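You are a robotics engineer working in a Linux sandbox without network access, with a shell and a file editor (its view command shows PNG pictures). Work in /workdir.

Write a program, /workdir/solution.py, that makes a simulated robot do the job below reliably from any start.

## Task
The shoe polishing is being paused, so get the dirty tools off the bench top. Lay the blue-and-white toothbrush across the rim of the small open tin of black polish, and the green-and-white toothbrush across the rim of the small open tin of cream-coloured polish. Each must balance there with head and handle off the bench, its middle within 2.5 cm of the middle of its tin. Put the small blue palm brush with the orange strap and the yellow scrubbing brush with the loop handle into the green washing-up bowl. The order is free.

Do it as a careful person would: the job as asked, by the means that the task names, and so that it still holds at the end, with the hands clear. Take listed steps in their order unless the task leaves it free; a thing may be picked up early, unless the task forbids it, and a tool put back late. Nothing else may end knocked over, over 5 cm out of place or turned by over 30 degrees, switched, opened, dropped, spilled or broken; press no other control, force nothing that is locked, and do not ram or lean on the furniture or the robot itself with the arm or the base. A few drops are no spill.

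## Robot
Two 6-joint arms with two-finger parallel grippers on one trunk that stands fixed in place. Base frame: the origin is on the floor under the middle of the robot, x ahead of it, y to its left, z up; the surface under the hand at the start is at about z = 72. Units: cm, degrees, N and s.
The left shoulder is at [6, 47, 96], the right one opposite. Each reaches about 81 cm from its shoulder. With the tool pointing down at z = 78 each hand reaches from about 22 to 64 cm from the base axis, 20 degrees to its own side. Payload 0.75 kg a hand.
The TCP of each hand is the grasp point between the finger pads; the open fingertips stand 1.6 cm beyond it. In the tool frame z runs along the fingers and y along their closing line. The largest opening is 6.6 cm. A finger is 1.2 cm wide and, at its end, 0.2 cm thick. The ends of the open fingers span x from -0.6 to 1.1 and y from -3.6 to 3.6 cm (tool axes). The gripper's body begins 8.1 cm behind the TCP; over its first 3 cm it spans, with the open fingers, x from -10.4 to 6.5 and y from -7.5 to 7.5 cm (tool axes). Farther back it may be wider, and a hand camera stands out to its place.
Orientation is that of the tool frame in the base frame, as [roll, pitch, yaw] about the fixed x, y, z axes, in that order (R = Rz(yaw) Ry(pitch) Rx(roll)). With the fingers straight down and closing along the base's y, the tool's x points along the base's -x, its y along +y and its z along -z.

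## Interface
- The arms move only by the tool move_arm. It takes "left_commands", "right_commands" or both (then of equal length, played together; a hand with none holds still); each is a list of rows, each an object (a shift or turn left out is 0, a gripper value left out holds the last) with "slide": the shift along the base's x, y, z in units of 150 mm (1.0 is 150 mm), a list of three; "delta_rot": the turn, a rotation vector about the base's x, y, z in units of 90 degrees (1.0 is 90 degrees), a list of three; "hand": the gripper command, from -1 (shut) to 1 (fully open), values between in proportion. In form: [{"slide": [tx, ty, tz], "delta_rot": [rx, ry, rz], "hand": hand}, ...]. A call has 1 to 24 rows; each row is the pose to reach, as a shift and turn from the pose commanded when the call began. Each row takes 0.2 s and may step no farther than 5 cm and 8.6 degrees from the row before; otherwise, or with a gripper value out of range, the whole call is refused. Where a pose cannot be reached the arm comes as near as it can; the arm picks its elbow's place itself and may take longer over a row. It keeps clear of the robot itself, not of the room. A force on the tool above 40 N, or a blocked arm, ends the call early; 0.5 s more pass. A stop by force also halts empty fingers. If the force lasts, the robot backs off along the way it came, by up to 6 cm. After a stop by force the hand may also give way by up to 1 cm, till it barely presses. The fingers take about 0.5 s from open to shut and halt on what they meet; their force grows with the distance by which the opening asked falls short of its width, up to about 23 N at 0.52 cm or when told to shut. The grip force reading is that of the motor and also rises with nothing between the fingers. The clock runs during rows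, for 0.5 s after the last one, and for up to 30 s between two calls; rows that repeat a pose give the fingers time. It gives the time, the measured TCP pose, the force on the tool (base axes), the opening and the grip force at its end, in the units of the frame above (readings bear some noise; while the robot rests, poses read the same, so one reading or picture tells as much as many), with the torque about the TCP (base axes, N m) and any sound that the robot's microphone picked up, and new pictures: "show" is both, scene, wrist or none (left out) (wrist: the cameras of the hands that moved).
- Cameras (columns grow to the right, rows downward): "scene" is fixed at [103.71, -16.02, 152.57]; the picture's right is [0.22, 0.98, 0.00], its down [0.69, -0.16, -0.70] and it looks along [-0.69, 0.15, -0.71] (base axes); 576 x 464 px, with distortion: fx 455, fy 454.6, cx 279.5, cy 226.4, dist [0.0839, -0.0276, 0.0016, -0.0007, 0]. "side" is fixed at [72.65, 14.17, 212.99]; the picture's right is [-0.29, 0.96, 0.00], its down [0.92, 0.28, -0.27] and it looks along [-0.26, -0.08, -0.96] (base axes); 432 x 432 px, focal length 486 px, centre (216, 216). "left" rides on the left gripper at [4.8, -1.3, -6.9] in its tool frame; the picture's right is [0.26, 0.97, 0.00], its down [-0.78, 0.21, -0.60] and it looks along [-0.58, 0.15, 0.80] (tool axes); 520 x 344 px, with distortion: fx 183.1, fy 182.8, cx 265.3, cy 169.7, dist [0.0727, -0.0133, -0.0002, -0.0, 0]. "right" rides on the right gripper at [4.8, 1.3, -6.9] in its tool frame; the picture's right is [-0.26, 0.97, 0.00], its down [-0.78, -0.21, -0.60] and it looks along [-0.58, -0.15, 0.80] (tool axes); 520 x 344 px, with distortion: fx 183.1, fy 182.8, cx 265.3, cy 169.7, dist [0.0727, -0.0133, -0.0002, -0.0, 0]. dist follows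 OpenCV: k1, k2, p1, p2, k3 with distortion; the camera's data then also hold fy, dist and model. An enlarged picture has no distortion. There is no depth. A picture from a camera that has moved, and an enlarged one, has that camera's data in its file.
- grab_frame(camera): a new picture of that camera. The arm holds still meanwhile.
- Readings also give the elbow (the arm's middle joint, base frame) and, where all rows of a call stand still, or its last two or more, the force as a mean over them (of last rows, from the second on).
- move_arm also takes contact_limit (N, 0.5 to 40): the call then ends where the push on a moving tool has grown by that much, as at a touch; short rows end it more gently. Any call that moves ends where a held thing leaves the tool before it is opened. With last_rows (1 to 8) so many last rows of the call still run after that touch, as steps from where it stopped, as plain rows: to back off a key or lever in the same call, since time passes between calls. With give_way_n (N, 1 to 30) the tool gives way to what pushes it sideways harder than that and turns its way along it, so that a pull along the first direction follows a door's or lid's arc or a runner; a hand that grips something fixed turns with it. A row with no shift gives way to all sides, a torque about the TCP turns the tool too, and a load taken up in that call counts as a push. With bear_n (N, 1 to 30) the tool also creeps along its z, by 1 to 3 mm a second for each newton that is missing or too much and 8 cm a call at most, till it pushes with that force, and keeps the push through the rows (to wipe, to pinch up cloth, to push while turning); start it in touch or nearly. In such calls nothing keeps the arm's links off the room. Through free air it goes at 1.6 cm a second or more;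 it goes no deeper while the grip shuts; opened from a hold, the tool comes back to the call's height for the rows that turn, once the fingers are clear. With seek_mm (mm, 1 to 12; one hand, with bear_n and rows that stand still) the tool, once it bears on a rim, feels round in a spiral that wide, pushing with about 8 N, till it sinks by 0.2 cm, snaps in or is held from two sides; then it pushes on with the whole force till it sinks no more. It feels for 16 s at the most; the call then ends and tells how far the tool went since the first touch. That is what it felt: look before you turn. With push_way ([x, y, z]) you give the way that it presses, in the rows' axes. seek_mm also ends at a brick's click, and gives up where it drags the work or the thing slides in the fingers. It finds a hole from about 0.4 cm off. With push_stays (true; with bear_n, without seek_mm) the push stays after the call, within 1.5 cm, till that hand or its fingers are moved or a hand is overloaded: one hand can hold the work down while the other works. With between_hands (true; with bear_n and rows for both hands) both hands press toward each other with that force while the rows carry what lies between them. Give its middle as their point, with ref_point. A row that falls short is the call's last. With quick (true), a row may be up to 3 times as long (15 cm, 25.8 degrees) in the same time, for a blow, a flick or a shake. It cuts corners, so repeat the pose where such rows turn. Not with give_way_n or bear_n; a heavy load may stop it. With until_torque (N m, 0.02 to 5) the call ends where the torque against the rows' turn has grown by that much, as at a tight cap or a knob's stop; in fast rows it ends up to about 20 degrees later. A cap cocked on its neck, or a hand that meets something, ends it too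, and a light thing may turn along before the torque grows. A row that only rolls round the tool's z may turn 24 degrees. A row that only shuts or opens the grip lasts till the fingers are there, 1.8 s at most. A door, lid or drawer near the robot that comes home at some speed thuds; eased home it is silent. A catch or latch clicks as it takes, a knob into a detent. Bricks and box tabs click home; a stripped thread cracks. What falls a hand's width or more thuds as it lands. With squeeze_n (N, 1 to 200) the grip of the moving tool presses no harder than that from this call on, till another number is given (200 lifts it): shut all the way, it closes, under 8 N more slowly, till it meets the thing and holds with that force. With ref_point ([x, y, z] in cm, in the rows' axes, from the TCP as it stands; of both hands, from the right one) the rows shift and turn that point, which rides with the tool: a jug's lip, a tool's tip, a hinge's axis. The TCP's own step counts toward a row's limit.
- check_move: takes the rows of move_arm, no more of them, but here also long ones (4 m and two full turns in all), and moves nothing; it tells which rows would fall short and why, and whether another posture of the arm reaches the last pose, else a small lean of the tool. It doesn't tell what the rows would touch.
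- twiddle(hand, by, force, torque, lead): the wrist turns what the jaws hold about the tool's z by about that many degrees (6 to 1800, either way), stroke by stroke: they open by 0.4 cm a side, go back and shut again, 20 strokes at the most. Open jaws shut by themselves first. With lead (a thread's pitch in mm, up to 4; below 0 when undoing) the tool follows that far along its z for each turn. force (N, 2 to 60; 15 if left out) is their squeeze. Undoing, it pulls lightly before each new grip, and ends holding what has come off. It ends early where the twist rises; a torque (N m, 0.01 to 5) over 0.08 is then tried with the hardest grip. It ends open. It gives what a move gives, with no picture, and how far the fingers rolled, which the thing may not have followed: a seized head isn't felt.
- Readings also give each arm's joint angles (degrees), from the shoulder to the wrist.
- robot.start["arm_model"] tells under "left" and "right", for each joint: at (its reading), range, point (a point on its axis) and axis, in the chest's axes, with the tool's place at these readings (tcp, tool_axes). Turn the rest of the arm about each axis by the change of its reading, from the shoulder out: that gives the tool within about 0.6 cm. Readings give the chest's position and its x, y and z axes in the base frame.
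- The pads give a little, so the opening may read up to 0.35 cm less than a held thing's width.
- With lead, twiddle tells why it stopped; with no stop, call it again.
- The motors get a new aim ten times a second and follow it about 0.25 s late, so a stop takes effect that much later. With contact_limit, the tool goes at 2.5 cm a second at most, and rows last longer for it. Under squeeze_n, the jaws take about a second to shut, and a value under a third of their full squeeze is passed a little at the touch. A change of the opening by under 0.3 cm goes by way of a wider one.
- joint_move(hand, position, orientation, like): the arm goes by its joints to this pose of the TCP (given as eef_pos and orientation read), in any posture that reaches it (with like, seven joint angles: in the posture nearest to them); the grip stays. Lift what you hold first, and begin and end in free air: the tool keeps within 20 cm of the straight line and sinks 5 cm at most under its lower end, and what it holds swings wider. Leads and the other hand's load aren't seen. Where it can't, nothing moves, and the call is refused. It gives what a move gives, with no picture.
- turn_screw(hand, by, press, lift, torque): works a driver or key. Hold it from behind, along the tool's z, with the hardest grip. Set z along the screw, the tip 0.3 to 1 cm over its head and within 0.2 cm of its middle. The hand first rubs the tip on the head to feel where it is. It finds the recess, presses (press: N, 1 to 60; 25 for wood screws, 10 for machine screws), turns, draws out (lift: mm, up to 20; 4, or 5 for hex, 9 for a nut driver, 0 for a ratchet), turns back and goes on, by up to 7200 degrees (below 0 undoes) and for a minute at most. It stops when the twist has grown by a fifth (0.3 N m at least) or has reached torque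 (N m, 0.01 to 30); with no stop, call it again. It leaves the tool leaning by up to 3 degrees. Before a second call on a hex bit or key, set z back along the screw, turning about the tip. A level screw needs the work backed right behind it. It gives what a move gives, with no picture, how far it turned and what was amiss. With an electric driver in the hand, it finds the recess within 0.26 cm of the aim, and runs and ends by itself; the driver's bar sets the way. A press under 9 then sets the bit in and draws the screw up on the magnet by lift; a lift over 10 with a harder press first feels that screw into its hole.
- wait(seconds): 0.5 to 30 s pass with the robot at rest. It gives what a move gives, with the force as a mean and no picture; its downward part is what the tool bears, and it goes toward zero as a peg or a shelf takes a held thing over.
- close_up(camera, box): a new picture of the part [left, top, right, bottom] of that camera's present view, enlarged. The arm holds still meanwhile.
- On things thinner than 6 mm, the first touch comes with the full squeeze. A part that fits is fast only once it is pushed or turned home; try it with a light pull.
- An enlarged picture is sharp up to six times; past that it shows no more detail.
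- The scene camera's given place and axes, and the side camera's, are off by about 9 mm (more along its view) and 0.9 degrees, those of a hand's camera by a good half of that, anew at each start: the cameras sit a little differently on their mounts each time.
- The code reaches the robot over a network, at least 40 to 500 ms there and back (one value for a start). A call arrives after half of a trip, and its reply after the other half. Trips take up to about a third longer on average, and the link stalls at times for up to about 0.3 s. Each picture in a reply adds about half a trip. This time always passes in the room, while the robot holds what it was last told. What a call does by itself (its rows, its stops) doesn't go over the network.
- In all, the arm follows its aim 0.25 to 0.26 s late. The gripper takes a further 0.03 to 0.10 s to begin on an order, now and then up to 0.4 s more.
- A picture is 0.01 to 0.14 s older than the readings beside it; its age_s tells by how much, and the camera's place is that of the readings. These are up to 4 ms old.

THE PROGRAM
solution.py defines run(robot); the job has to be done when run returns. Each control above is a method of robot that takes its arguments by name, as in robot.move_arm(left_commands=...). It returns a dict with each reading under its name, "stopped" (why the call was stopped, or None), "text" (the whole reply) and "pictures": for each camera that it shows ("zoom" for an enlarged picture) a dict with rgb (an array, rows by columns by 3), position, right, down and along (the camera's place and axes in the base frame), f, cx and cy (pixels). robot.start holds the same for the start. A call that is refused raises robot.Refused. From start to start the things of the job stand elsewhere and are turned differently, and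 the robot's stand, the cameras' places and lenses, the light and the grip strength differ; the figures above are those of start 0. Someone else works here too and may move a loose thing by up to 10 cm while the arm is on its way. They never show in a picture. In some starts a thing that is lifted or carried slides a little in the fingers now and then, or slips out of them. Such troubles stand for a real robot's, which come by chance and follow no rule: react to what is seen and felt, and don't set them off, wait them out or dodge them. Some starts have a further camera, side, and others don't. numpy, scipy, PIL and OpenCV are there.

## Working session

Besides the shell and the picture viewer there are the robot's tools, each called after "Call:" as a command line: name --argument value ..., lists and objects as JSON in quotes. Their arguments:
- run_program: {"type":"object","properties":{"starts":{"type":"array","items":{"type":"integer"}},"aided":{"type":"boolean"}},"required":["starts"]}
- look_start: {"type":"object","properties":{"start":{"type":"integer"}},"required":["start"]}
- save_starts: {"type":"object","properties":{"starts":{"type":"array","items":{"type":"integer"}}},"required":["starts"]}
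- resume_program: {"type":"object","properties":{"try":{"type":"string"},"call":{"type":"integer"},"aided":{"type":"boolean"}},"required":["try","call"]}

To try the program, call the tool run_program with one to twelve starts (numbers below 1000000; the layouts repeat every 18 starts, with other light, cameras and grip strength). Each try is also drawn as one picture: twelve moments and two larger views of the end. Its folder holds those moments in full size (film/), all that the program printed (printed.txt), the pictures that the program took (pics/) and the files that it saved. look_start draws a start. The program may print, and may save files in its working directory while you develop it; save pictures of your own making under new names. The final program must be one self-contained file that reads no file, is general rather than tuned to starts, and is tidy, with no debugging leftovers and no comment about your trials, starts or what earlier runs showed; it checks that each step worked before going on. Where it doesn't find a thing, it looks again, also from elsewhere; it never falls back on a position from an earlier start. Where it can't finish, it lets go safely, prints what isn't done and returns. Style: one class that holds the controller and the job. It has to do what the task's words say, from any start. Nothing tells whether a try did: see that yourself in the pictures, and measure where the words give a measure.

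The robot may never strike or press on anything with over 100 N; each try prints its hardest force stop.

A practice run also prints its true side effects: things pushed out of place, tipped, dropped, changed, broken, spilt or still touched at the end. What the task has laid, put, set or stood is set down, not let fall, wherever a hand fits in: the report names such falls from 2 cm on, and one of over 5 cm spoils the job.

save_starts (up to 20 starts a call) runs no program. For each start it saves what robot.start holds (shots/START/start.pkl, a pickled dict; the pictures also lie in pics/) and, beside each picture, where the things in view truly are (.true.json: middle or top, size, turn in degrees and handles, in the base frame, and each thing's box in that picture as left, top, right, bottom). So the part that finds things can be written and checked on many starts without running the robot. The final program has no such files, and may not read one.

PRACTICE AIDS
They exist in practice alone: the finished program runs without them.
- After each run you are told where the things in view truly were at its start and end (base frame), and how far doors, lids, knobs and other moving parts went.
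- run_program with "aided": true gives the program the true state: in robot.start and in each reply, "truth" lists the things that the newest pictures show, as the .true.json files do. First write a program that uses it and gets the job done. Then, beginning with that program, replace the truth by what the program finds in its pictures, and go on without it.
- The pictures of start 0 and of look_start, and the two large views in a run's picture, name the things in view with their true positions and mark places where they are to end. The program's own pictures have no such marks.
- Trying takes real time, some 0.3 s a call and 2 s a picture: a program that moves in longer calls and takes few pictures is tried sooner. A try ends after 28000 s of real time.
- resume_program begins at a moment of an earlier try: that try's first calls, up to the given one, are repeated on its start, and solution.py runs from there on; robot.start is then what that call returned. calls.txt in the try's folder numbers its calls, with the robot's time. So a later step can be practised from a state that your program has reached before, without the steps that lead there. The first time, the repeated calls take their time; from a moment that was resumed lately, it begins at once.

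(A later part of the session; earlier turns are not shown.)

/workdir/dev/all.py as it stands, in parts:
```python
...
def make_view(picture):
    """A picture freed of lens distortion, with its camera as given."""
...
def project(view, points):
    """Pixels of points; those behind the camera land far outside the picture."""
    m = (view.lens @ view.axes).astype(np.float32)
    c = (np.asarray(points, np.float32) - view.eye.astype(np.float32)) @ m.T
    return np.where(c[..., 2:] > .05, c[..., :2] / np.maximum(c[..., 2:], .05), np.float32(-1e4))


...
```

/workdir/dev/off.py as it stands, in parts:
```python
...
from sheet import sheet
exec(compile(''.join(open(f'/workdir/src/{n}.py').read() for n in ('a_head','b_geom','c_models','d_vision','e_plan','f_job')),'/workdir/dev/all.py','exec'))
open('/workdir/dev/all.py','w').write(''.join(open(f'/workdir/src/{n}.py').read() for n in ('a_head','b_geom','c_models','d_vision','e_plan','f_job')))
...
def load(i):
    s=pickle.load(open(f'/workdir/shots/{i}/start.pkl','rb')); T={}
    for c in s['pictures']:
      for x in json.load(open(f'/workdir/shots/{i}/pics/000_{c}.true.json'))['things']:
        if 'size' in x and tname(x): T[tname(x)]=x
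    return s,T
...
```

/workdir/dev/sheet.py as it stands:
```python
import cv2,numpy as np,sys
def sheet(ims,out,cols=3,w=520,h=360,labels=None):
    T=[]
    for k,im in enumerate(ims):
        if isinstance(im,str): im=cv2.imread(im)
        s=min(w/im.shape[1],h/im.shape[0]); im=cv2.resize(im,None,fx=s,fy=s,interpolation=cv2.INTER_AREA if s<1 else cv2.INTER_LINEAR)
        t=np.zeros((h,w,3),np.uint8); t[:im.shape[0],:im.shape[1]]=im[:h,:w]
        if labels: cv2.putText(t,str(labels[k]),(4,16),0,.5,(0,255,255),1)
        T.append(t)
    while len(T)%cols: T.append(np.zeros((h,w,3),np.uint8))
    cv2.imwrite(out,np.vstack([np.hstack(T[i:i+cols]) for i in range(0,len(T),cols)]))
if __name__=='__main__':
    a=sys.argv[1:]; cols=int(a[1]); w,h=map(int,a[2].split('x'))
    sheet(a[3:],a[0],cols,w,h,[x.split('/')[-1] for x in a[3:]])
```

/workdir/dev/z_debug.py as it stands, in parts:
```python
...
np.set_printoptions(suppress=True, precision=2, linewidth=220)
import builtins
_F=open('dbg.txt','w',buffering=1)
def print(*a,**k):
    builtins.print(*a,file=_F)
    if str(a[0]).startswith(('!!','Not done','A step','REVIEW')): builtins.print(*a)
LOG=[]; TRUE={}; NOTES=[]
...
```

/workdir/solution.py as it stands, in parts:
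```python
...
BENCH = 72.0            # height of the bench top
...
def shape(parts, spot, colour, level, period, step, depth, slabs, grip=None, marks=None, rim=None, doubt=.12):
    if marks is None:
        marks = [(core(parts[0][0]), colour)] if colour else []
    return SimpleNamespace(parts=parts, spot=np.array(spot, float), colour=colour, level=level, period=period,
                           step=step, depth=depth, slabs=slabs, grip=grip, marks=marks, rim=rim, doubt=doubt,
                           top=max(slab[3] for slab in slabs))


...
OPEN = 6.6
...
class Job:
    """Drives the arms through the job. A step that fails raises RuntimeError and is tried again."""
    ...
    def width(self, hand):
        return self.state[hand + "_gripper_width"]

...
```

```bash
cd /workdir/dev && cat > gr.py <<'EOF'
from off import *
import glob,re
for pat in sys.argv[1:]:
  for d in sorted(glob.glob(f'/workdir/runs/{pat}*'),key=lambda s:(s.split('_')[0],int(s.split('start')[1]))):
    L,N=pickle.load(open(d+'/log.pkl','rb')); out=[]; cur=None
    for k,(n,kw,r) in enumerate(L):
        if n!='move_arm': continue
        h='left' if 'left_commands' in kw else 'right'; row=kw[h+'_commands'][-1]
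        if row.get('hand')==-1: cur=[h,[],r[h+'_gripper_force'],r[h+'_eef_pos'][2]]; out.append(cur)
        elif 'hand' in row: cur=None
        if cur and cur[0]==h: cur[1].append(r[h+'_gripper_width'])
    s=''
    for h,w,f,z in out:
        ch=[w[0]]+[b for a,b in zip(w,w[1:]) if abs(a-b)>.04]
        s+=' | %s F%.0f '%(h[0],f)+'>'.join('%.2f'%x for x in ch)
    print(d.split('/')[-1][4:].ljust(8),s[:230])
EOF
python3 gr.py 006 007 008 009; grep -o '"[^"]*left[^"]*"' ../runs/009_start23/calls.txt | head -2; sed -n 84,86p ../runs/009_start23/calls.txt | cut -c1-400; python3 -c "
import pickle
L,N=pickle.load(open('/workdir/runs/009_start23/log.pkl','rb'))
print(L[84][2]['text'][:900])"
```

```text
start1    | l F23 4.67 | r F23 2.26 | l F23 1.28 | r F23 1.25
start2    | l F31 4.83 | r F31 2.22 | l F31 1.29 | r F31 1.26
start3    | l F29 4.72 | r F29 4.73 | r F29 2.23 | l F29 1.25 | r F29 1.24
start4    | l F28 4.65 | r F28 2.39 | l F28 1.30 | r F28 1.21
start5    | l F30 4.66 | r F30 2.22 | l F30 1.25 | r F30 1.23
start6    | l F21 4.71 | r F21 2.25 | l F21 1.35 | r F21 1.21
start7    | l F34 4.70>4.60 | r F33 2.25 | l F33 1.23 | r F33 1.27
start8    | l F30 4.71>4.45 | r F30 2.23>2.37 | l F31 1.32 | r F31 1.23
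start9    | l F27 4.71>4.59 | r F27 2.29 | l F27 1.30 | r F27 1.27
start10   | l F33 4.69>4.58>4.47 | r F33 2.20 | l F33 1.28>1.24>1.25 | r F33 1.19
start11   | l F33 4.84 | r F33 2.21 | l F34 1.27 | r F33 1.24
start12   | l F33 4.65 | r F33 2.24 | l F33 1.28 | r F33 1.28
start13   | l F23 4.63 | r F23 2.32 | l F23 1.26 | r F23 1.22 | r F23 1.25 | r F24 1.22
start14   | r F33 2.35 | l F33 1.24 | r F33 1.14 | r F33 1.13 | r F33 1.06>0.99 | r F33 1.15 | l F33 4.70
start15   | l F29 4.67 | r F30 2.24>2.38 | l F30 1.27 | r F28 1.35>1.30
start16   | l F33 4.84 | r F34 2.25 | l F33 1.31 | r F33 1.21
start17   | l F22 4.86>4.81 | r F22 2.34>2.27 | l F22 1.27 | r F22 1.25
start18   | l F23 4.68 | r F23 2.27 | l F24 1.27 | r F23 1.27
start19   | l F26 4.70>4.55 | r F26 2.21 | l F26 1.29>1.24 | r F26 1.21
start20   | l F33 4.81 | r F33 2.22 | l F33 1.30 | r F33 1.24
start21   | l F32 4.66 | r F32 4.73>4.56>4.48 | r F32 2.24 | l F32 1.25 | r F32 1.25
start22   | l F26 4.65 | r F26 2.50>2.42 | l F26 1.29 | r F26 1.22
start13   | l F23 4.67 | r F24 2.29>2.24 | l F22 1.22 | r F23 1.26>1.31
start14   | l F33 4.68 | r F34 2.21 | l F33 1.23 | r F33 1.18
start23   | l F26 4.72 | r F26 2.21>2.37 | l F26 1.31>0.00 | l F27 1.28 | r F26 1.23>0.00 | r F26 1.24>0.01 | r F26 1.17
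start24   | l F23 4.69 | r F24 2.25>2.20 | l F23 1.29 | r F23 1.24>0.00 | r F23 1.26
start25   | l F33 4.68>4.41>4.21 | r F33 2.25 | l F33 1.27 | r F33 1.27
start26   | l F30 4.68>4.50>4.45>4.36 | r F30 2.24 | l F29 1.26>1.22 | r F30 1.24
start27   | l F22 4.73 | r F22 2.30>2.38 | l F21 1.30>0.00 | l F22 1.31 | r F22 1.27
start28   | l F33 4.65 | r F33 2.28 | l F33 1.27 | r F33 1.28
start29   | l F33 4.80>4.76 | r F33 2.19 | l F33 1.19 | r F33 1.23
start30   | l F26 4.66 | r F26 2.24 | l F26 1.28 | r F26 1.25
start31   | l F29 4.62 | r F28 2.33 | l F29 1.30 | r F29 1.25
start32   | l F27 4.64 | r F27 2.35 | l F27 1.24 | r F27 1.16
84 147.6 s move_arm
85 148.8 s move_arm
86 150.5 s move_arm
t: 147.6
left_eef_pos: [38.2, 39.28, 77.43]
left_orientation: [175.9, -2.3, -83.5]
left_ft_force: [2.2, 0.5, -10.0]
left_mean force: [1.75, 0.45, -9.47]
left_ft_torque: [-0.08, -0.34, 0.06]
left_gripper_width: 0.0
left_gripper_force: 20.3
left_joint angles: [11.4, 21.8, 0.0, 122.4, 5.6, 39.1, 103.3]
left_elbow: [22.42, 43.71, 121.73]
right_eef_pos: [33.24, -44.85, 108.29]
right_orientation: [179.2, 1.1, -177.8]
right_ft_force: [4.1, 1.6, -0.7]
right_mean force: [4.09, 0.51, -0.57]
right_ft_torque: [-0.1, -0.07, -0.04]
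right_gripper_width: 4.56
right_gripper_force: 0.1
right_joint angles: [3.9, -16.9, 0.0, 103.4, 0.8, 92.4, 1.7]
right_elbow: [2.89, -47.42, 126.3]
left joints allow a turn about the tool's z of: [280.0, -70.0]
chest position: [-0.0, -0.01, 95.99]
chest axes: [[1.0, 0.0, 0.0], [0.0, 1.0, 0.0], [0.0, 0.0, 1.0]]
```

```bash
cd /workdir/dev && cat > z_drop.py <<'EOF'

# ---- development: let go of things during the carry
_send=Job.send; _drop={}
def _send2(self,hand,rows):
    if not hasattr(self,'rng'): self.rng=np.random.default_rng(int(abs(sum(self.robot.start['left_eef_pos'])+sum(self.robot.start['pictures']['scene']['position']))*1000))
    t=self.load
    if t and hand==self.hand and len(rows)>7 and 'slide' in rows[0] and t.name in DROP and t.name not in _drop and t.origin[2]>BENCH+2.5 and self.rng.random()<(.6 if t.shape.top>2 else 1):
        _drop[t.name]=1; i=int(self.rng.integers(2,len(rows)-2))
        rows=[dict(r) for r in rows[:i+3]]; rows[i]['hand']=min(2*(self.width(hand)+1.6)/OPEN-1,1); rows+= [dict(rows[-1]),dict(rows[-1],hand=-1),dict(rows[-1]),dict(rows[-1]),dict(rows[-1])][:24-len(rows)]
        print('!! DROP',t.name,'#%d'%len(LOG))
    return _send(self,hand,rows)
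Job.send=_send2
EOF
cat > build.py <<'EOF'
import sys
s=''.join(open(f'/workdir/src/{n}.py').read() for n in ('a_head','b_geom','c_models','d_vision','e_plan','f_job'))
if 'debug' in sys.argv: s+=open('/workdir/dev/z_debug.py').read()
if 'drop' in sys.argv: s+='\nDROP=%r\n'%sys.argv[sys.argv.index('drop')+1].split(',')+open('/workdir/dev/z_drop.py').read()
open('/workdir/solution.py','w').write(s); compile(s,'s','exec'); print(s.count('\n'),'lines')
EOF
sed -i "s/if str(a\[0\]).startswith(('!!','Not done','A step','REVIEW')): builtins.print(\*a)/if str(a[0]).startswith(('!!','Not done','A step','REVIEW')) and _count.setdefault(str(a[0])[:2],[]).append(1) is None and len(_count[str(a[0])[:2]])<9: builtins.print(*a)/; s/^import builtins/import builtins; _count={}/" z_debug.py
cd .. && python3 dev/build.py debug drop "palm brush,scrubbing brush,blue toothbrush,green toothbrush"
```

```text
1387 lines
```

Call:
run_program --starts '[0,1,2,3,4,5]' --aided true

```text
start 0: the program ran to its end; ended at 309 s after 191 calls; force stops 0; side effects: none; picture: runs/010_start0/film.png
truly, at the start (base frame, cm): toothbrush middle [41.6, 25.9, 72.8], turned -90.0 degrees; tin of black polish middle [48.0, 38.3, 73.0], turned 102.0 degrees; toothbrush middle [42.9, -40.1, 72.8], turned -90.0 degrees; tin of clear polish middle [54.3, -29.2, 73.0], turned -44.0 degrees; blue palm brush middle [34.0, 40.1, 73.4], turned -28.0 degrees; washing up bowl middle [38.8, -3.0, 79.5], turned 175.0 degrees; scrubbing brush middle [32.7, -33.6, 76.2], turned -47.0 degrees
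truly, at the end (base frame, cm): toothbrush middle [48.2, 37.9, 74.8], turned -70.0 degrees; tin of black polish middle [48.0, 38.3, 73.0], turned 102.0 degrees; toothbrush middle [53.3, -30.2, 74.8], turned -124.0 degrees; tin of clear polish middle [54.8, -29.2, 73.0], turned -51.0 degrees; blue palm brush middle [34.5, 0.0, 73.8], turned -124.0 degrees; washing up bowl middle [38.8, -3.0, 79.5], turned 175.0 degrees; scrubbing brush middle [36.3, -28.0, 74.6], turned -26.0 degrees; shoe cleaner spray trigger middle [56.0, -48.1, 90.0], turned to -0.0 degrees (shut 0.0, open 20.0); shoe cleaner spray middle [57.0, -51.0, 83.2], turned -70.0 degrees; sponge middle [60.0, -40.0, 73.6]
truly, parts that move: shoe cleaner spray trigger turns from 0 (shut) to 20 (open) degrees: -0 at the start, -0 to -0 on the way, -0 at the end
!! DROP palm brush #21
!! #21 place RuntimeError the palm brush slipped out of the fingers
!! DROP scrubbing brush #76
!! #76 place RuntimeError the scrubbing brush slipped out of the fingers
!! #77 plan RuntimeError no way to move the scrubbing brush is clear
!! #78 plan RuntimeError no way to move the scrubbing brush is clear
!! #78 plan RuntimeError no way to move the scrubbing brush is clear
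!! #78 plan RuntimeError no way to move the scrubbing brush is clear
REVIEW ['scrubbing brush', 'green toothbrush']
REVIEW ['scrubbing brush']
REVIEW ['scrubbing brush']
Not done: the scrubbing brush isn't at the bowl (no way to move the scrubbing brush is clear).

start 1: the program ran to its end; ended at 272 s after 156 calls; force stops 0; side effects: scrubber was dropped, not set down; scrubbing brush was let fall 21 cm into its place; picture: runs/010_start1/film.png
truly, at the start (base frame, cm): toothbrush middle [42.2, 37.9, 72.8], turned -90.0 degrees; tin of black polish middle [50.3, 39.6, 73.0], turned 113.0 degrees; toothbrush middle [37.5, -31.5, 72.8], turned -90.0 degrees; tin of clear polish middle [50.1, -22.8, 73.0], turned 165.0 degrees; blue palm brush middle [30.2, 32.8, 73.4], turned 24.0 degrees; washing up bowl middle [40.0, 0.0, 79.5], turned -90.0 degrees; scrubbing brush middle [29.0, -38.4, 76.2], turned -72.0 degrees
truly, at the end (base frame, cm): toothbrush middle [50.0, 38.9, 74.8], turned -70.0 degrees; tin of black polish middle [50.3, 39.6, 73.0], turned 113.0 degrees; toothbrush middle [49.8, -23.1, 74.8], turned -102.0 degrees; tin of clear polish middle [50.1, -22.8, 73.0], turned 166.0 degrees; blue palm brush middle [38.3, 4.3, 73.8], turned 31.0 degrees; washing up bowl middle [40.0, 0.0, 79.5], turned -90.0 degrees; scrubbing brush middle [40.6, -3.4, 76.6], turned 27.0 degrees; shoe cleaner spray trigger middle [55.9, -48.1, 90.0], turned to -0.0 degrees (shut 0.0, open 20.0); shoe cleaner spray middle [57.0, -51.0, 83.2], turned -70.0 degrees; sponge middle [60.0, -40.0, 73.6]
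truly, parts that move: shoe cleaner spray trigger turns from 0 (shut) to 20 (open) degrees: -0 at the start, -0 to -0 on the way, -0 at the end
!! DROP palm brush #17
!! #17 place RuntimeError the palm brush slipped out of the fingers
!! DROP scrubbing brush #67
!! #67 place RuntimeError the scrubbing brush slipped out of the fingers
!! DROP green toothbrush #118
!! #118 place RuntimeError the green toothbrush slipped out of the fingers
REVIEW []

start 2: the program ran to its end; ended at 246 s after 169 calls; force stops 0; side effects: palm brush was dropped, not set down; blue palm brush was let fall 20 cm into its place; picture: runs/010_start2/film.png
truly, at the start (base frame, cm): toothbrush middle [48.2, 28.6, 72.8], turned -90.0 degrees; tin of black polish middle [58.8, 21.6, 73.0], turned 86.0 degrees; toothbrush middle [51.5, -40.2, 72.8], turned -90.0 degrees; tin of clear polish middle [65.9, -26.3, 73.0], turned 106.0 degrees; blue palm brush middle [31.4, 27.0, 73.4], turned -176.0 degrees; washing up bowl middle [37.5, -6.1, 79.5], turned -92.0 degrees; scrubbing brush middle [34.7, -47.8, 76.2], turned -91.0 degrees
truly, at the end (base frame, cm): toothbrush middle [58.6, 21.6, 74.8], turned -71.0 degrees; tin of black polish middle [58.8, 21.6, 73.0], turned 86.0 degrees; toothbrush middle [66.2, -26.4, 74.8], turned -9.0 degrees; tin of clear polish middle [65.7, -26.4, 73.0], turned 106.0 degrees; blue palm brush middle [40.6, 3.0, 73.8], turned 128.0 degrees; washing up bowl middle [37.5, -6.1, 79.5], turned -92.0 degrees; scrubbing brush middle [37.8, -9.5, 76.6], turned -47.0 degrees; shoe cleaner spray trigger middle [61.0, -53.1, 90.0], turned to -0.0 degrees (shut 0.0, open 20.0); shoe cleaner spray middle [62.0, -56.0, 83.2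], turned -70.0 degrees
truly, parts that move: shoe cleaner spray trigger turns from 0 (shut) to 20 (open) degrees: -0 at the start, -0 to -0 on the way, -0 at the end
!! DROP palm brush #20
!! #20 place RuntimeError the palm brush slipped out of the fingers
!! DROP scrubbing brush #36
!! #36 place RuntimeError the scrubbing brush slipped out of the fingers
!! DROP green toothbrush #125
!! #125 place RuntimeError the green toothbrush slipped out of the fingers
REVIEW []

start 3: the program ran to its end; ended at 311 s after 210 calls; force stops 0; side effects: scrubber was dropped, not set down; scrubbing brush was let fall 19 cm into its place; picture: runs/010_start3/film.png
truly, at the start (base frame, cm): toothbrush middle [41.9, 26.2, 72.8], turned -90.0 degrees; tin of black polish middle [52.9, 28.1, 73.0], turned 63.0 degrees; toothbrush middle [50.9, -38.1, 72.8], turned -90.0 degrees; tin of clear polish middle [68.1, -30.5, 73.0], turned -8.0 degrees; blue palm brush middle [33.0, 22.4, 73.4], turned 64.0 degrees; washing up bowl middle [45.0, -12.6, 79.5], turned 3.0 degrees; scrubbing brush middle [33.2, -44.3, 76.2], turned 100.0 degrees; shoe cleaner spray trigger middle [61.0, -53.1, 90.0], turned to -0.0 degrees (shut 0.0, open 20.0)
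truly, at the end (base frame, cm): toothbrush middle [52.7, 27.6, 74.8], turned -80.0 degrees; tin of black polish middle [53.0, 28.0, 73.0], turned 63.0 degrees; toothbrush middle [67.0, -30.4, 74.8], turned 168.0 degrees; tin of clear polish middle [67.9, -30.6, 73.0], turned -8.0 degrees; blue palm brush middle [51.0, -10.0, 73.8], turned 46.0 degrees; washing up bowl middle [45.2, -12.8, 79.5], turned 3.0 degrees; scrubbing brush middle [45.3, -9.1, 76.3], turned -152.0 degrees; shoe cleaner spray trigger middle [61.0, -53.1, 90.0], turned to -0.0 degrees (shut 0.0, open 20.0); shoe cleaner spray middle [62.0, -56.0, 83.2], turned -70.0 degrees
truly, parts that move: shoe cleaner spray trigger turns from 0 (shut) to 20 (open) degrees: -0 at the start, -0 to -0 on the way, -0 at the end
!! #9 pick LookupError palm brush
!! DROP scrubbing brush #98
!! #98 place RuntimeError the scrubbing brush slipped out of the fingers
!! DROP green toothbrush #154
!! #154 place RuntimeError the green toothbrush slipped out of the fingers
!! #160 pick LookupError green toothbrush
REVIEW []

start 4: the program ran to its end; ended at 249 s after 161 calls; force stops 0; side effects: scrubber was dropped, not set down; scrubbing brush was let fall 21 cm into its place; picture: runs/010_start4/film.png
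truly, at the start (base frame, cm): toothbrush middle [42.8, 43.7, 72.8], turned -90.0 degrees; tin of black polish middle [49.8, 36.8, 73.0], turned 68.0 degrees; toothbrush middle [41.5, -26.6, 72.8], turned -90.0 degrees; tin of clear polish middle [52.8, -22.2, 73.0], turned -173.0 degrees; blue palm brush middle [35.1, 29.3, 73.4], turned 136.0 degrees; washing up bowl middle [41.6, 0.8, 79.5], turned -179.0 degrees; scrubbing brush middle [28.2, -22.6, 76.2], turned 133.0 degrees
truly, at the end (base frame, cm): toothbrush middle [49.2, 36.4, 74.8], turned -99.0 degrees; tin of black polish middle [50.1, 36.8, 73.0], turned 68.0 degrees; toothbrush middle [52.7, -23.0, 74.8], turned -110.0 degrees; tin of clear polish middle [52.5, -22.5, 73.0], turned -174.0 degrees; blue palm brush middle [43.1, 3.3, 73.8], turned 121.0 degrees; washing up bowl middle [41.5, 1.0, 79.5], turned -179.0 degrees; scrubbing brush middle [33.7, -12.9, 74.6], turned 156.0 degrees; shoe cleaner spray trigger middle [56.0, -43.1, 90.0], turned to -0.0 degrees (shut 0.0, open 20.0); shoe cleaner spray middle [57.0, -46.0, 83.2], turned -70.0 degrees; sponge middle [60.0, -35.0, 73.6]
truly, parts that move: shoe cleaner spray trigger turns from 0 (shut) to 20 (open) degrees: -0 at the start, -0 to -0 on the way, -0 at the end
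!! DROP palm brush #18
!! #18 place RuntimeError the palm brush slipped out of the fingers
!! DROP scrubbing brush #71
!! #71 place RuntimeError the scrubbing brush slipped out of the fingers
!! #72 plan RuntimeError no way to move the scrubbing brush is clear
!! #73 plan RuntimeError no way to move the scrubbing brush is clear
!! #73 plan RuntimeError no way to move the scrubbing brush is clear
!! #73 plan RuntimeError no way to move the scrubbing brush is clear
REVIEW ['scrubbing brush']
REVIEW ['scrubbing brush']
REVIEW ['scrubbing brush']
Not done: the scrubbing brush isn't at the bowl (no way to move the scrubbing brush is clear).

start 5: the program ran to its end; ended at 342 s after 227 calls; force stops 0; side effects: none; picture: runs/010_start5/film.png
truly, at the start (base frame, cm): toothbrush middle [38.7, 36.4, 72.8], turned -90.0 degrees; tin of black polish middle [53.9, 32.6, 73.0], turned 97.0 degrees; toothbrush middle [47.1, -29.5, 72.8], turned -90.0 degrees; tin of clear polish middle [57.9, -24.6, 73.0], turned -96.0 degrees; blue palm brush middle [31.9, 40.2, 73.4], turned -43.0 degrees; washing up bowl middle [41.9, -0.6, 79.5], turned 84.0 degrees; scrubbing brush middle [31.6, -38.5, 76.2], turned 44.0 degrees; shoe cleaner spray trigger middle [55.9, -48.1, 90.0], turned to -0.0 degrees (shut 0.0, open 20.0); bamboo lacing stick middle [62.0, 17.5, 72.2], turned 65.0 degrees
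truly, at the end (base frame, cm): toothbrush middle [53.8, 32.3, 74.8], turned -90.0 degrees; tin of black polish middle [53.9, 32.6, 73.0], turned 97.0 degrees; toothbrush middle [57.3, -25.2, 74.8], turned -91.0 degrees; tin of clear polish middle [57.9, -24.6, 73.0], turned -95.0 degrees; blue palm brush middle [39.3, 4.0, 73.8], turned 24.0 degrees; washing up bowl middle [41.9, -0.6, 79.5], turned 84.0 degrees; scrubbing brush middle [40.9, -5.7, 76.6], turned 38.0 degrees; shoe cleaner spray trigger middle [55.9, -48.1, 90.0], turned to -0.0 degrees (shut 0.0, open 20.0); shoe cleaner spray middle [57.0, -51.0, 83.2], turned -70.0 degrees; sponge middle [60.0, -40.0, 73.6]
truly, parts that move: shoe cleaner spray trigger turns from 0 (shut) to 20 (open) degrees: -0 at the start, -0 to -0 on the way, -0 at the end
!! DROP palm brush #19
!! #19 place RuntimeError the palm brush slipped out of the fingers
!! DROP blue toothbrush #113
!! #113 place RuntimeError the blue toothbrush slipped out of the fingers
!! #122 pick RuntimeError the green toothbrush has moved
!! DROP green toothbrush #140
!! #140 place RuntimeError the green toothbrush slipped out of the fingers
REVIEW ['blue toothbrush']
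REVIEW []
```

```bash
cd /workdir/dev && cat > tmp.py <<'EOF'
from off import *
ims=[];lab=[]
for d in ('010_start0','010_start4'):
    L,N=pickle.load(open(f'/workdir/runs/{d}/log.pkl','rb'))
    c=0
    for k in range(len(L)-1,70,-1):
        n,kw,r=L[k]
        for cam,p in r.get('pictures',{}).items():
            x=[x for x in r['truth'] if x['name']=='scrubbing brush']
            if x and cam in('zoom','right') and c<4:
                v=make_view(p); u=project(v,np.array(x[0]['centre'])); w=int(14*v.lens[0,0]/np.linalg.norm(v.eye-x[0]['centre']))
                if (cam=='zoom' and c<2) or (cam=='right' and c>=2):
                  ims.append(cv2.resize(cv2.getRectSubPix(v.rgb[:,:,::-1].copy(),(2*w,2*w),tuple(map(float,u))),(320,320))); lab.append(f'{d} {k} {cam}'); c+=1
                  if c==1: print({a:b for a,b in x[0].items() if a!='box'})
sheet(ims,'a.png',4,320,320,lab)
EOF
python3 tmp.py
```

```text
{'name': 'scrubbing brush', 'centre': [36.3, -28.0, 74.6], 'size': [16.3, 6.3, 8.4], 'yaw': -26.0, 'tilt': 106, 'foot_top_z': [69.9, 79.3], 'handles': [[34.1, -30.4, 73.6]]}
{'name': 'scrubbing brush', 'centre': [33.7, -12.9, 74.6], 'size': [16.3, 6.3, 8.4], 'yaw': 156.0, 'tilt': 106, 'foot_top_z': [69.9, 79.3], 'handles': [[35.8, -10.4, 73.6]]}
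```

View /workdir/dev/a.png

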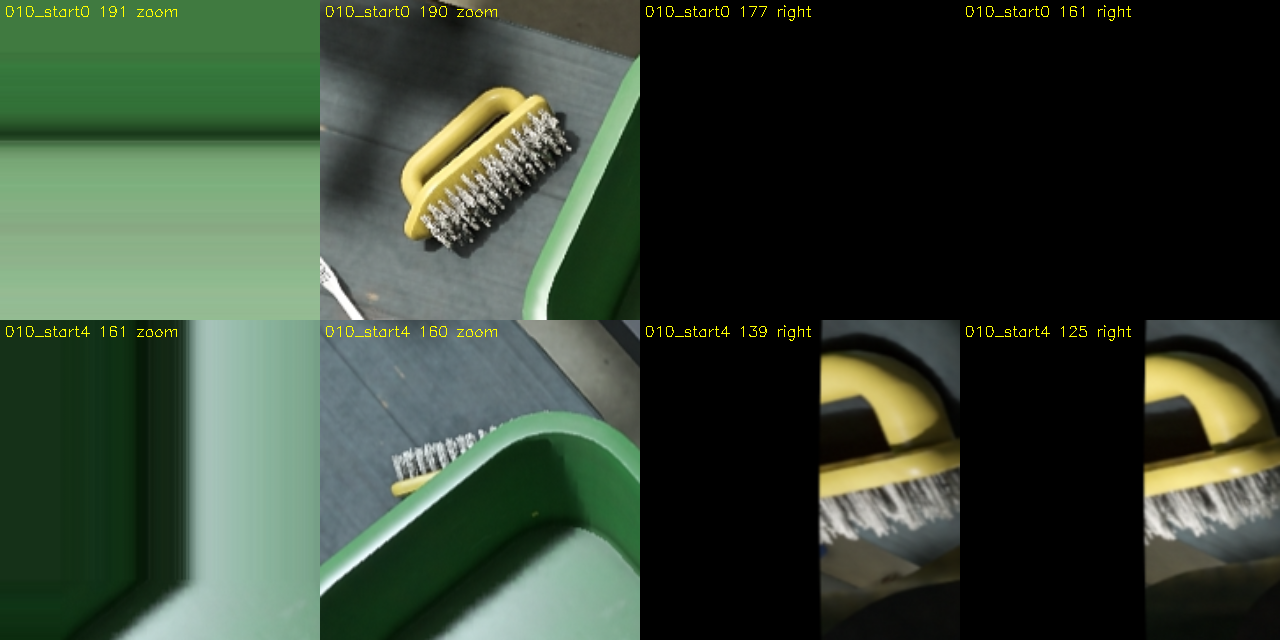

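```bash
cd /workdir/dev && cat > gr2.py <<'EOF'
from off import *
import glob,re
for pat in sys.argv[1:]:
  for d in sorted(glob.glob(f'/workdir/runs/{pat}*'),key=lambda s:(s.split('_')[0],int(s.split('start')[1]))):
    L,N=pickle.load(open(d+'/log.pkl','rb')); cur=None; s=''
    for k,(n,kw,r) in enumerate(L):
        if n!='move_arm': continue
        h='left' if 'left_commands' in kw else 'right'; row=kw[h+'_commands'][-1]; w=r[h+'_gripper_width']; z=r[h+'_eef_pos'][2]
        if row.get('hand')==-1: cur=dict(h=h,w=w,z0=z,z=z,t0=r['t'],t=r['t'])
        elif 'hand' in row: cur=None
        elif cur and cur['h']==h:
            if abs(w-cur['w'])>.04: s+=' | %.1f>%.1f z%.0f-%.0f t%.0f'%(cur['w'],w,cur['z']-cur['z0'],z-cur['z0'],r['t']-cur['t0'])
            cur.update(w=w,z=z)
    if s: print(d.split('/')[-1][4:].ljust(8),s[:230])
EOF
python3 gr2.py 006 007 008 009
```

```text
start7    | 4.7>4.6 z4-20 t7
start8    | 4.7>4.5 z20-20 t12 | 2.2>2.4 z0-3 t2
start9    | 4.7>4.6 z9-5 t21
start10   | 4.7>4.6 z0-3 t2 | 4.6>4.5 z20-20 t12 | 1.3>1.2 z0-4 t2 | 1.2>1.2 z3-3 t19
start14   | 1.1>1.0 z0-1 t2
start15   | 2.2>2.4 z0-3 t2 | 1.4>1.3 z26-27 t10
start17   | 4.9>4.8 z4-20 t7 | 2.3>2.3 z20-21 t11
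start19   | 4.7>4.5 z3-19 t6 | 1.3>1.2 z2-2 t20
start21   | 4.7>4.6 z2-3 t3 | 4.6>4.5 z14-10 t20
start22   | 2.5>2.4 z20-20 t10
start13   | 2.3>2.2 z0-0 t34 | 1.2>1.3 z2-2 t20
start23   | 2.2>2.4 z4-20 t6 | 1.3>0.0 z0-4 t2 | 1.2>0.0 z0-3 t2 | 1.2>0.0 z3-4 t3
start24   | 2.2>2.2 z0-0 t25 | 1.2>0.0 z0-3 t2
start25   | 4.7>4.4 z4-20 t7 | 4.4>4.2 z20-20 t12
start26   | 4.7>4.5 z4-20 t7 | 4.5>4.5 z20-17 t15 | 4.5>4.4 z5-2 t25 | 1.3>1.2 z8-8 t6
start27   | 2.3>2.4 z4-20 t6 | 1.3>0.0 z3-7 t3
start29   | 4.8>4.8 z15-12 t23
```

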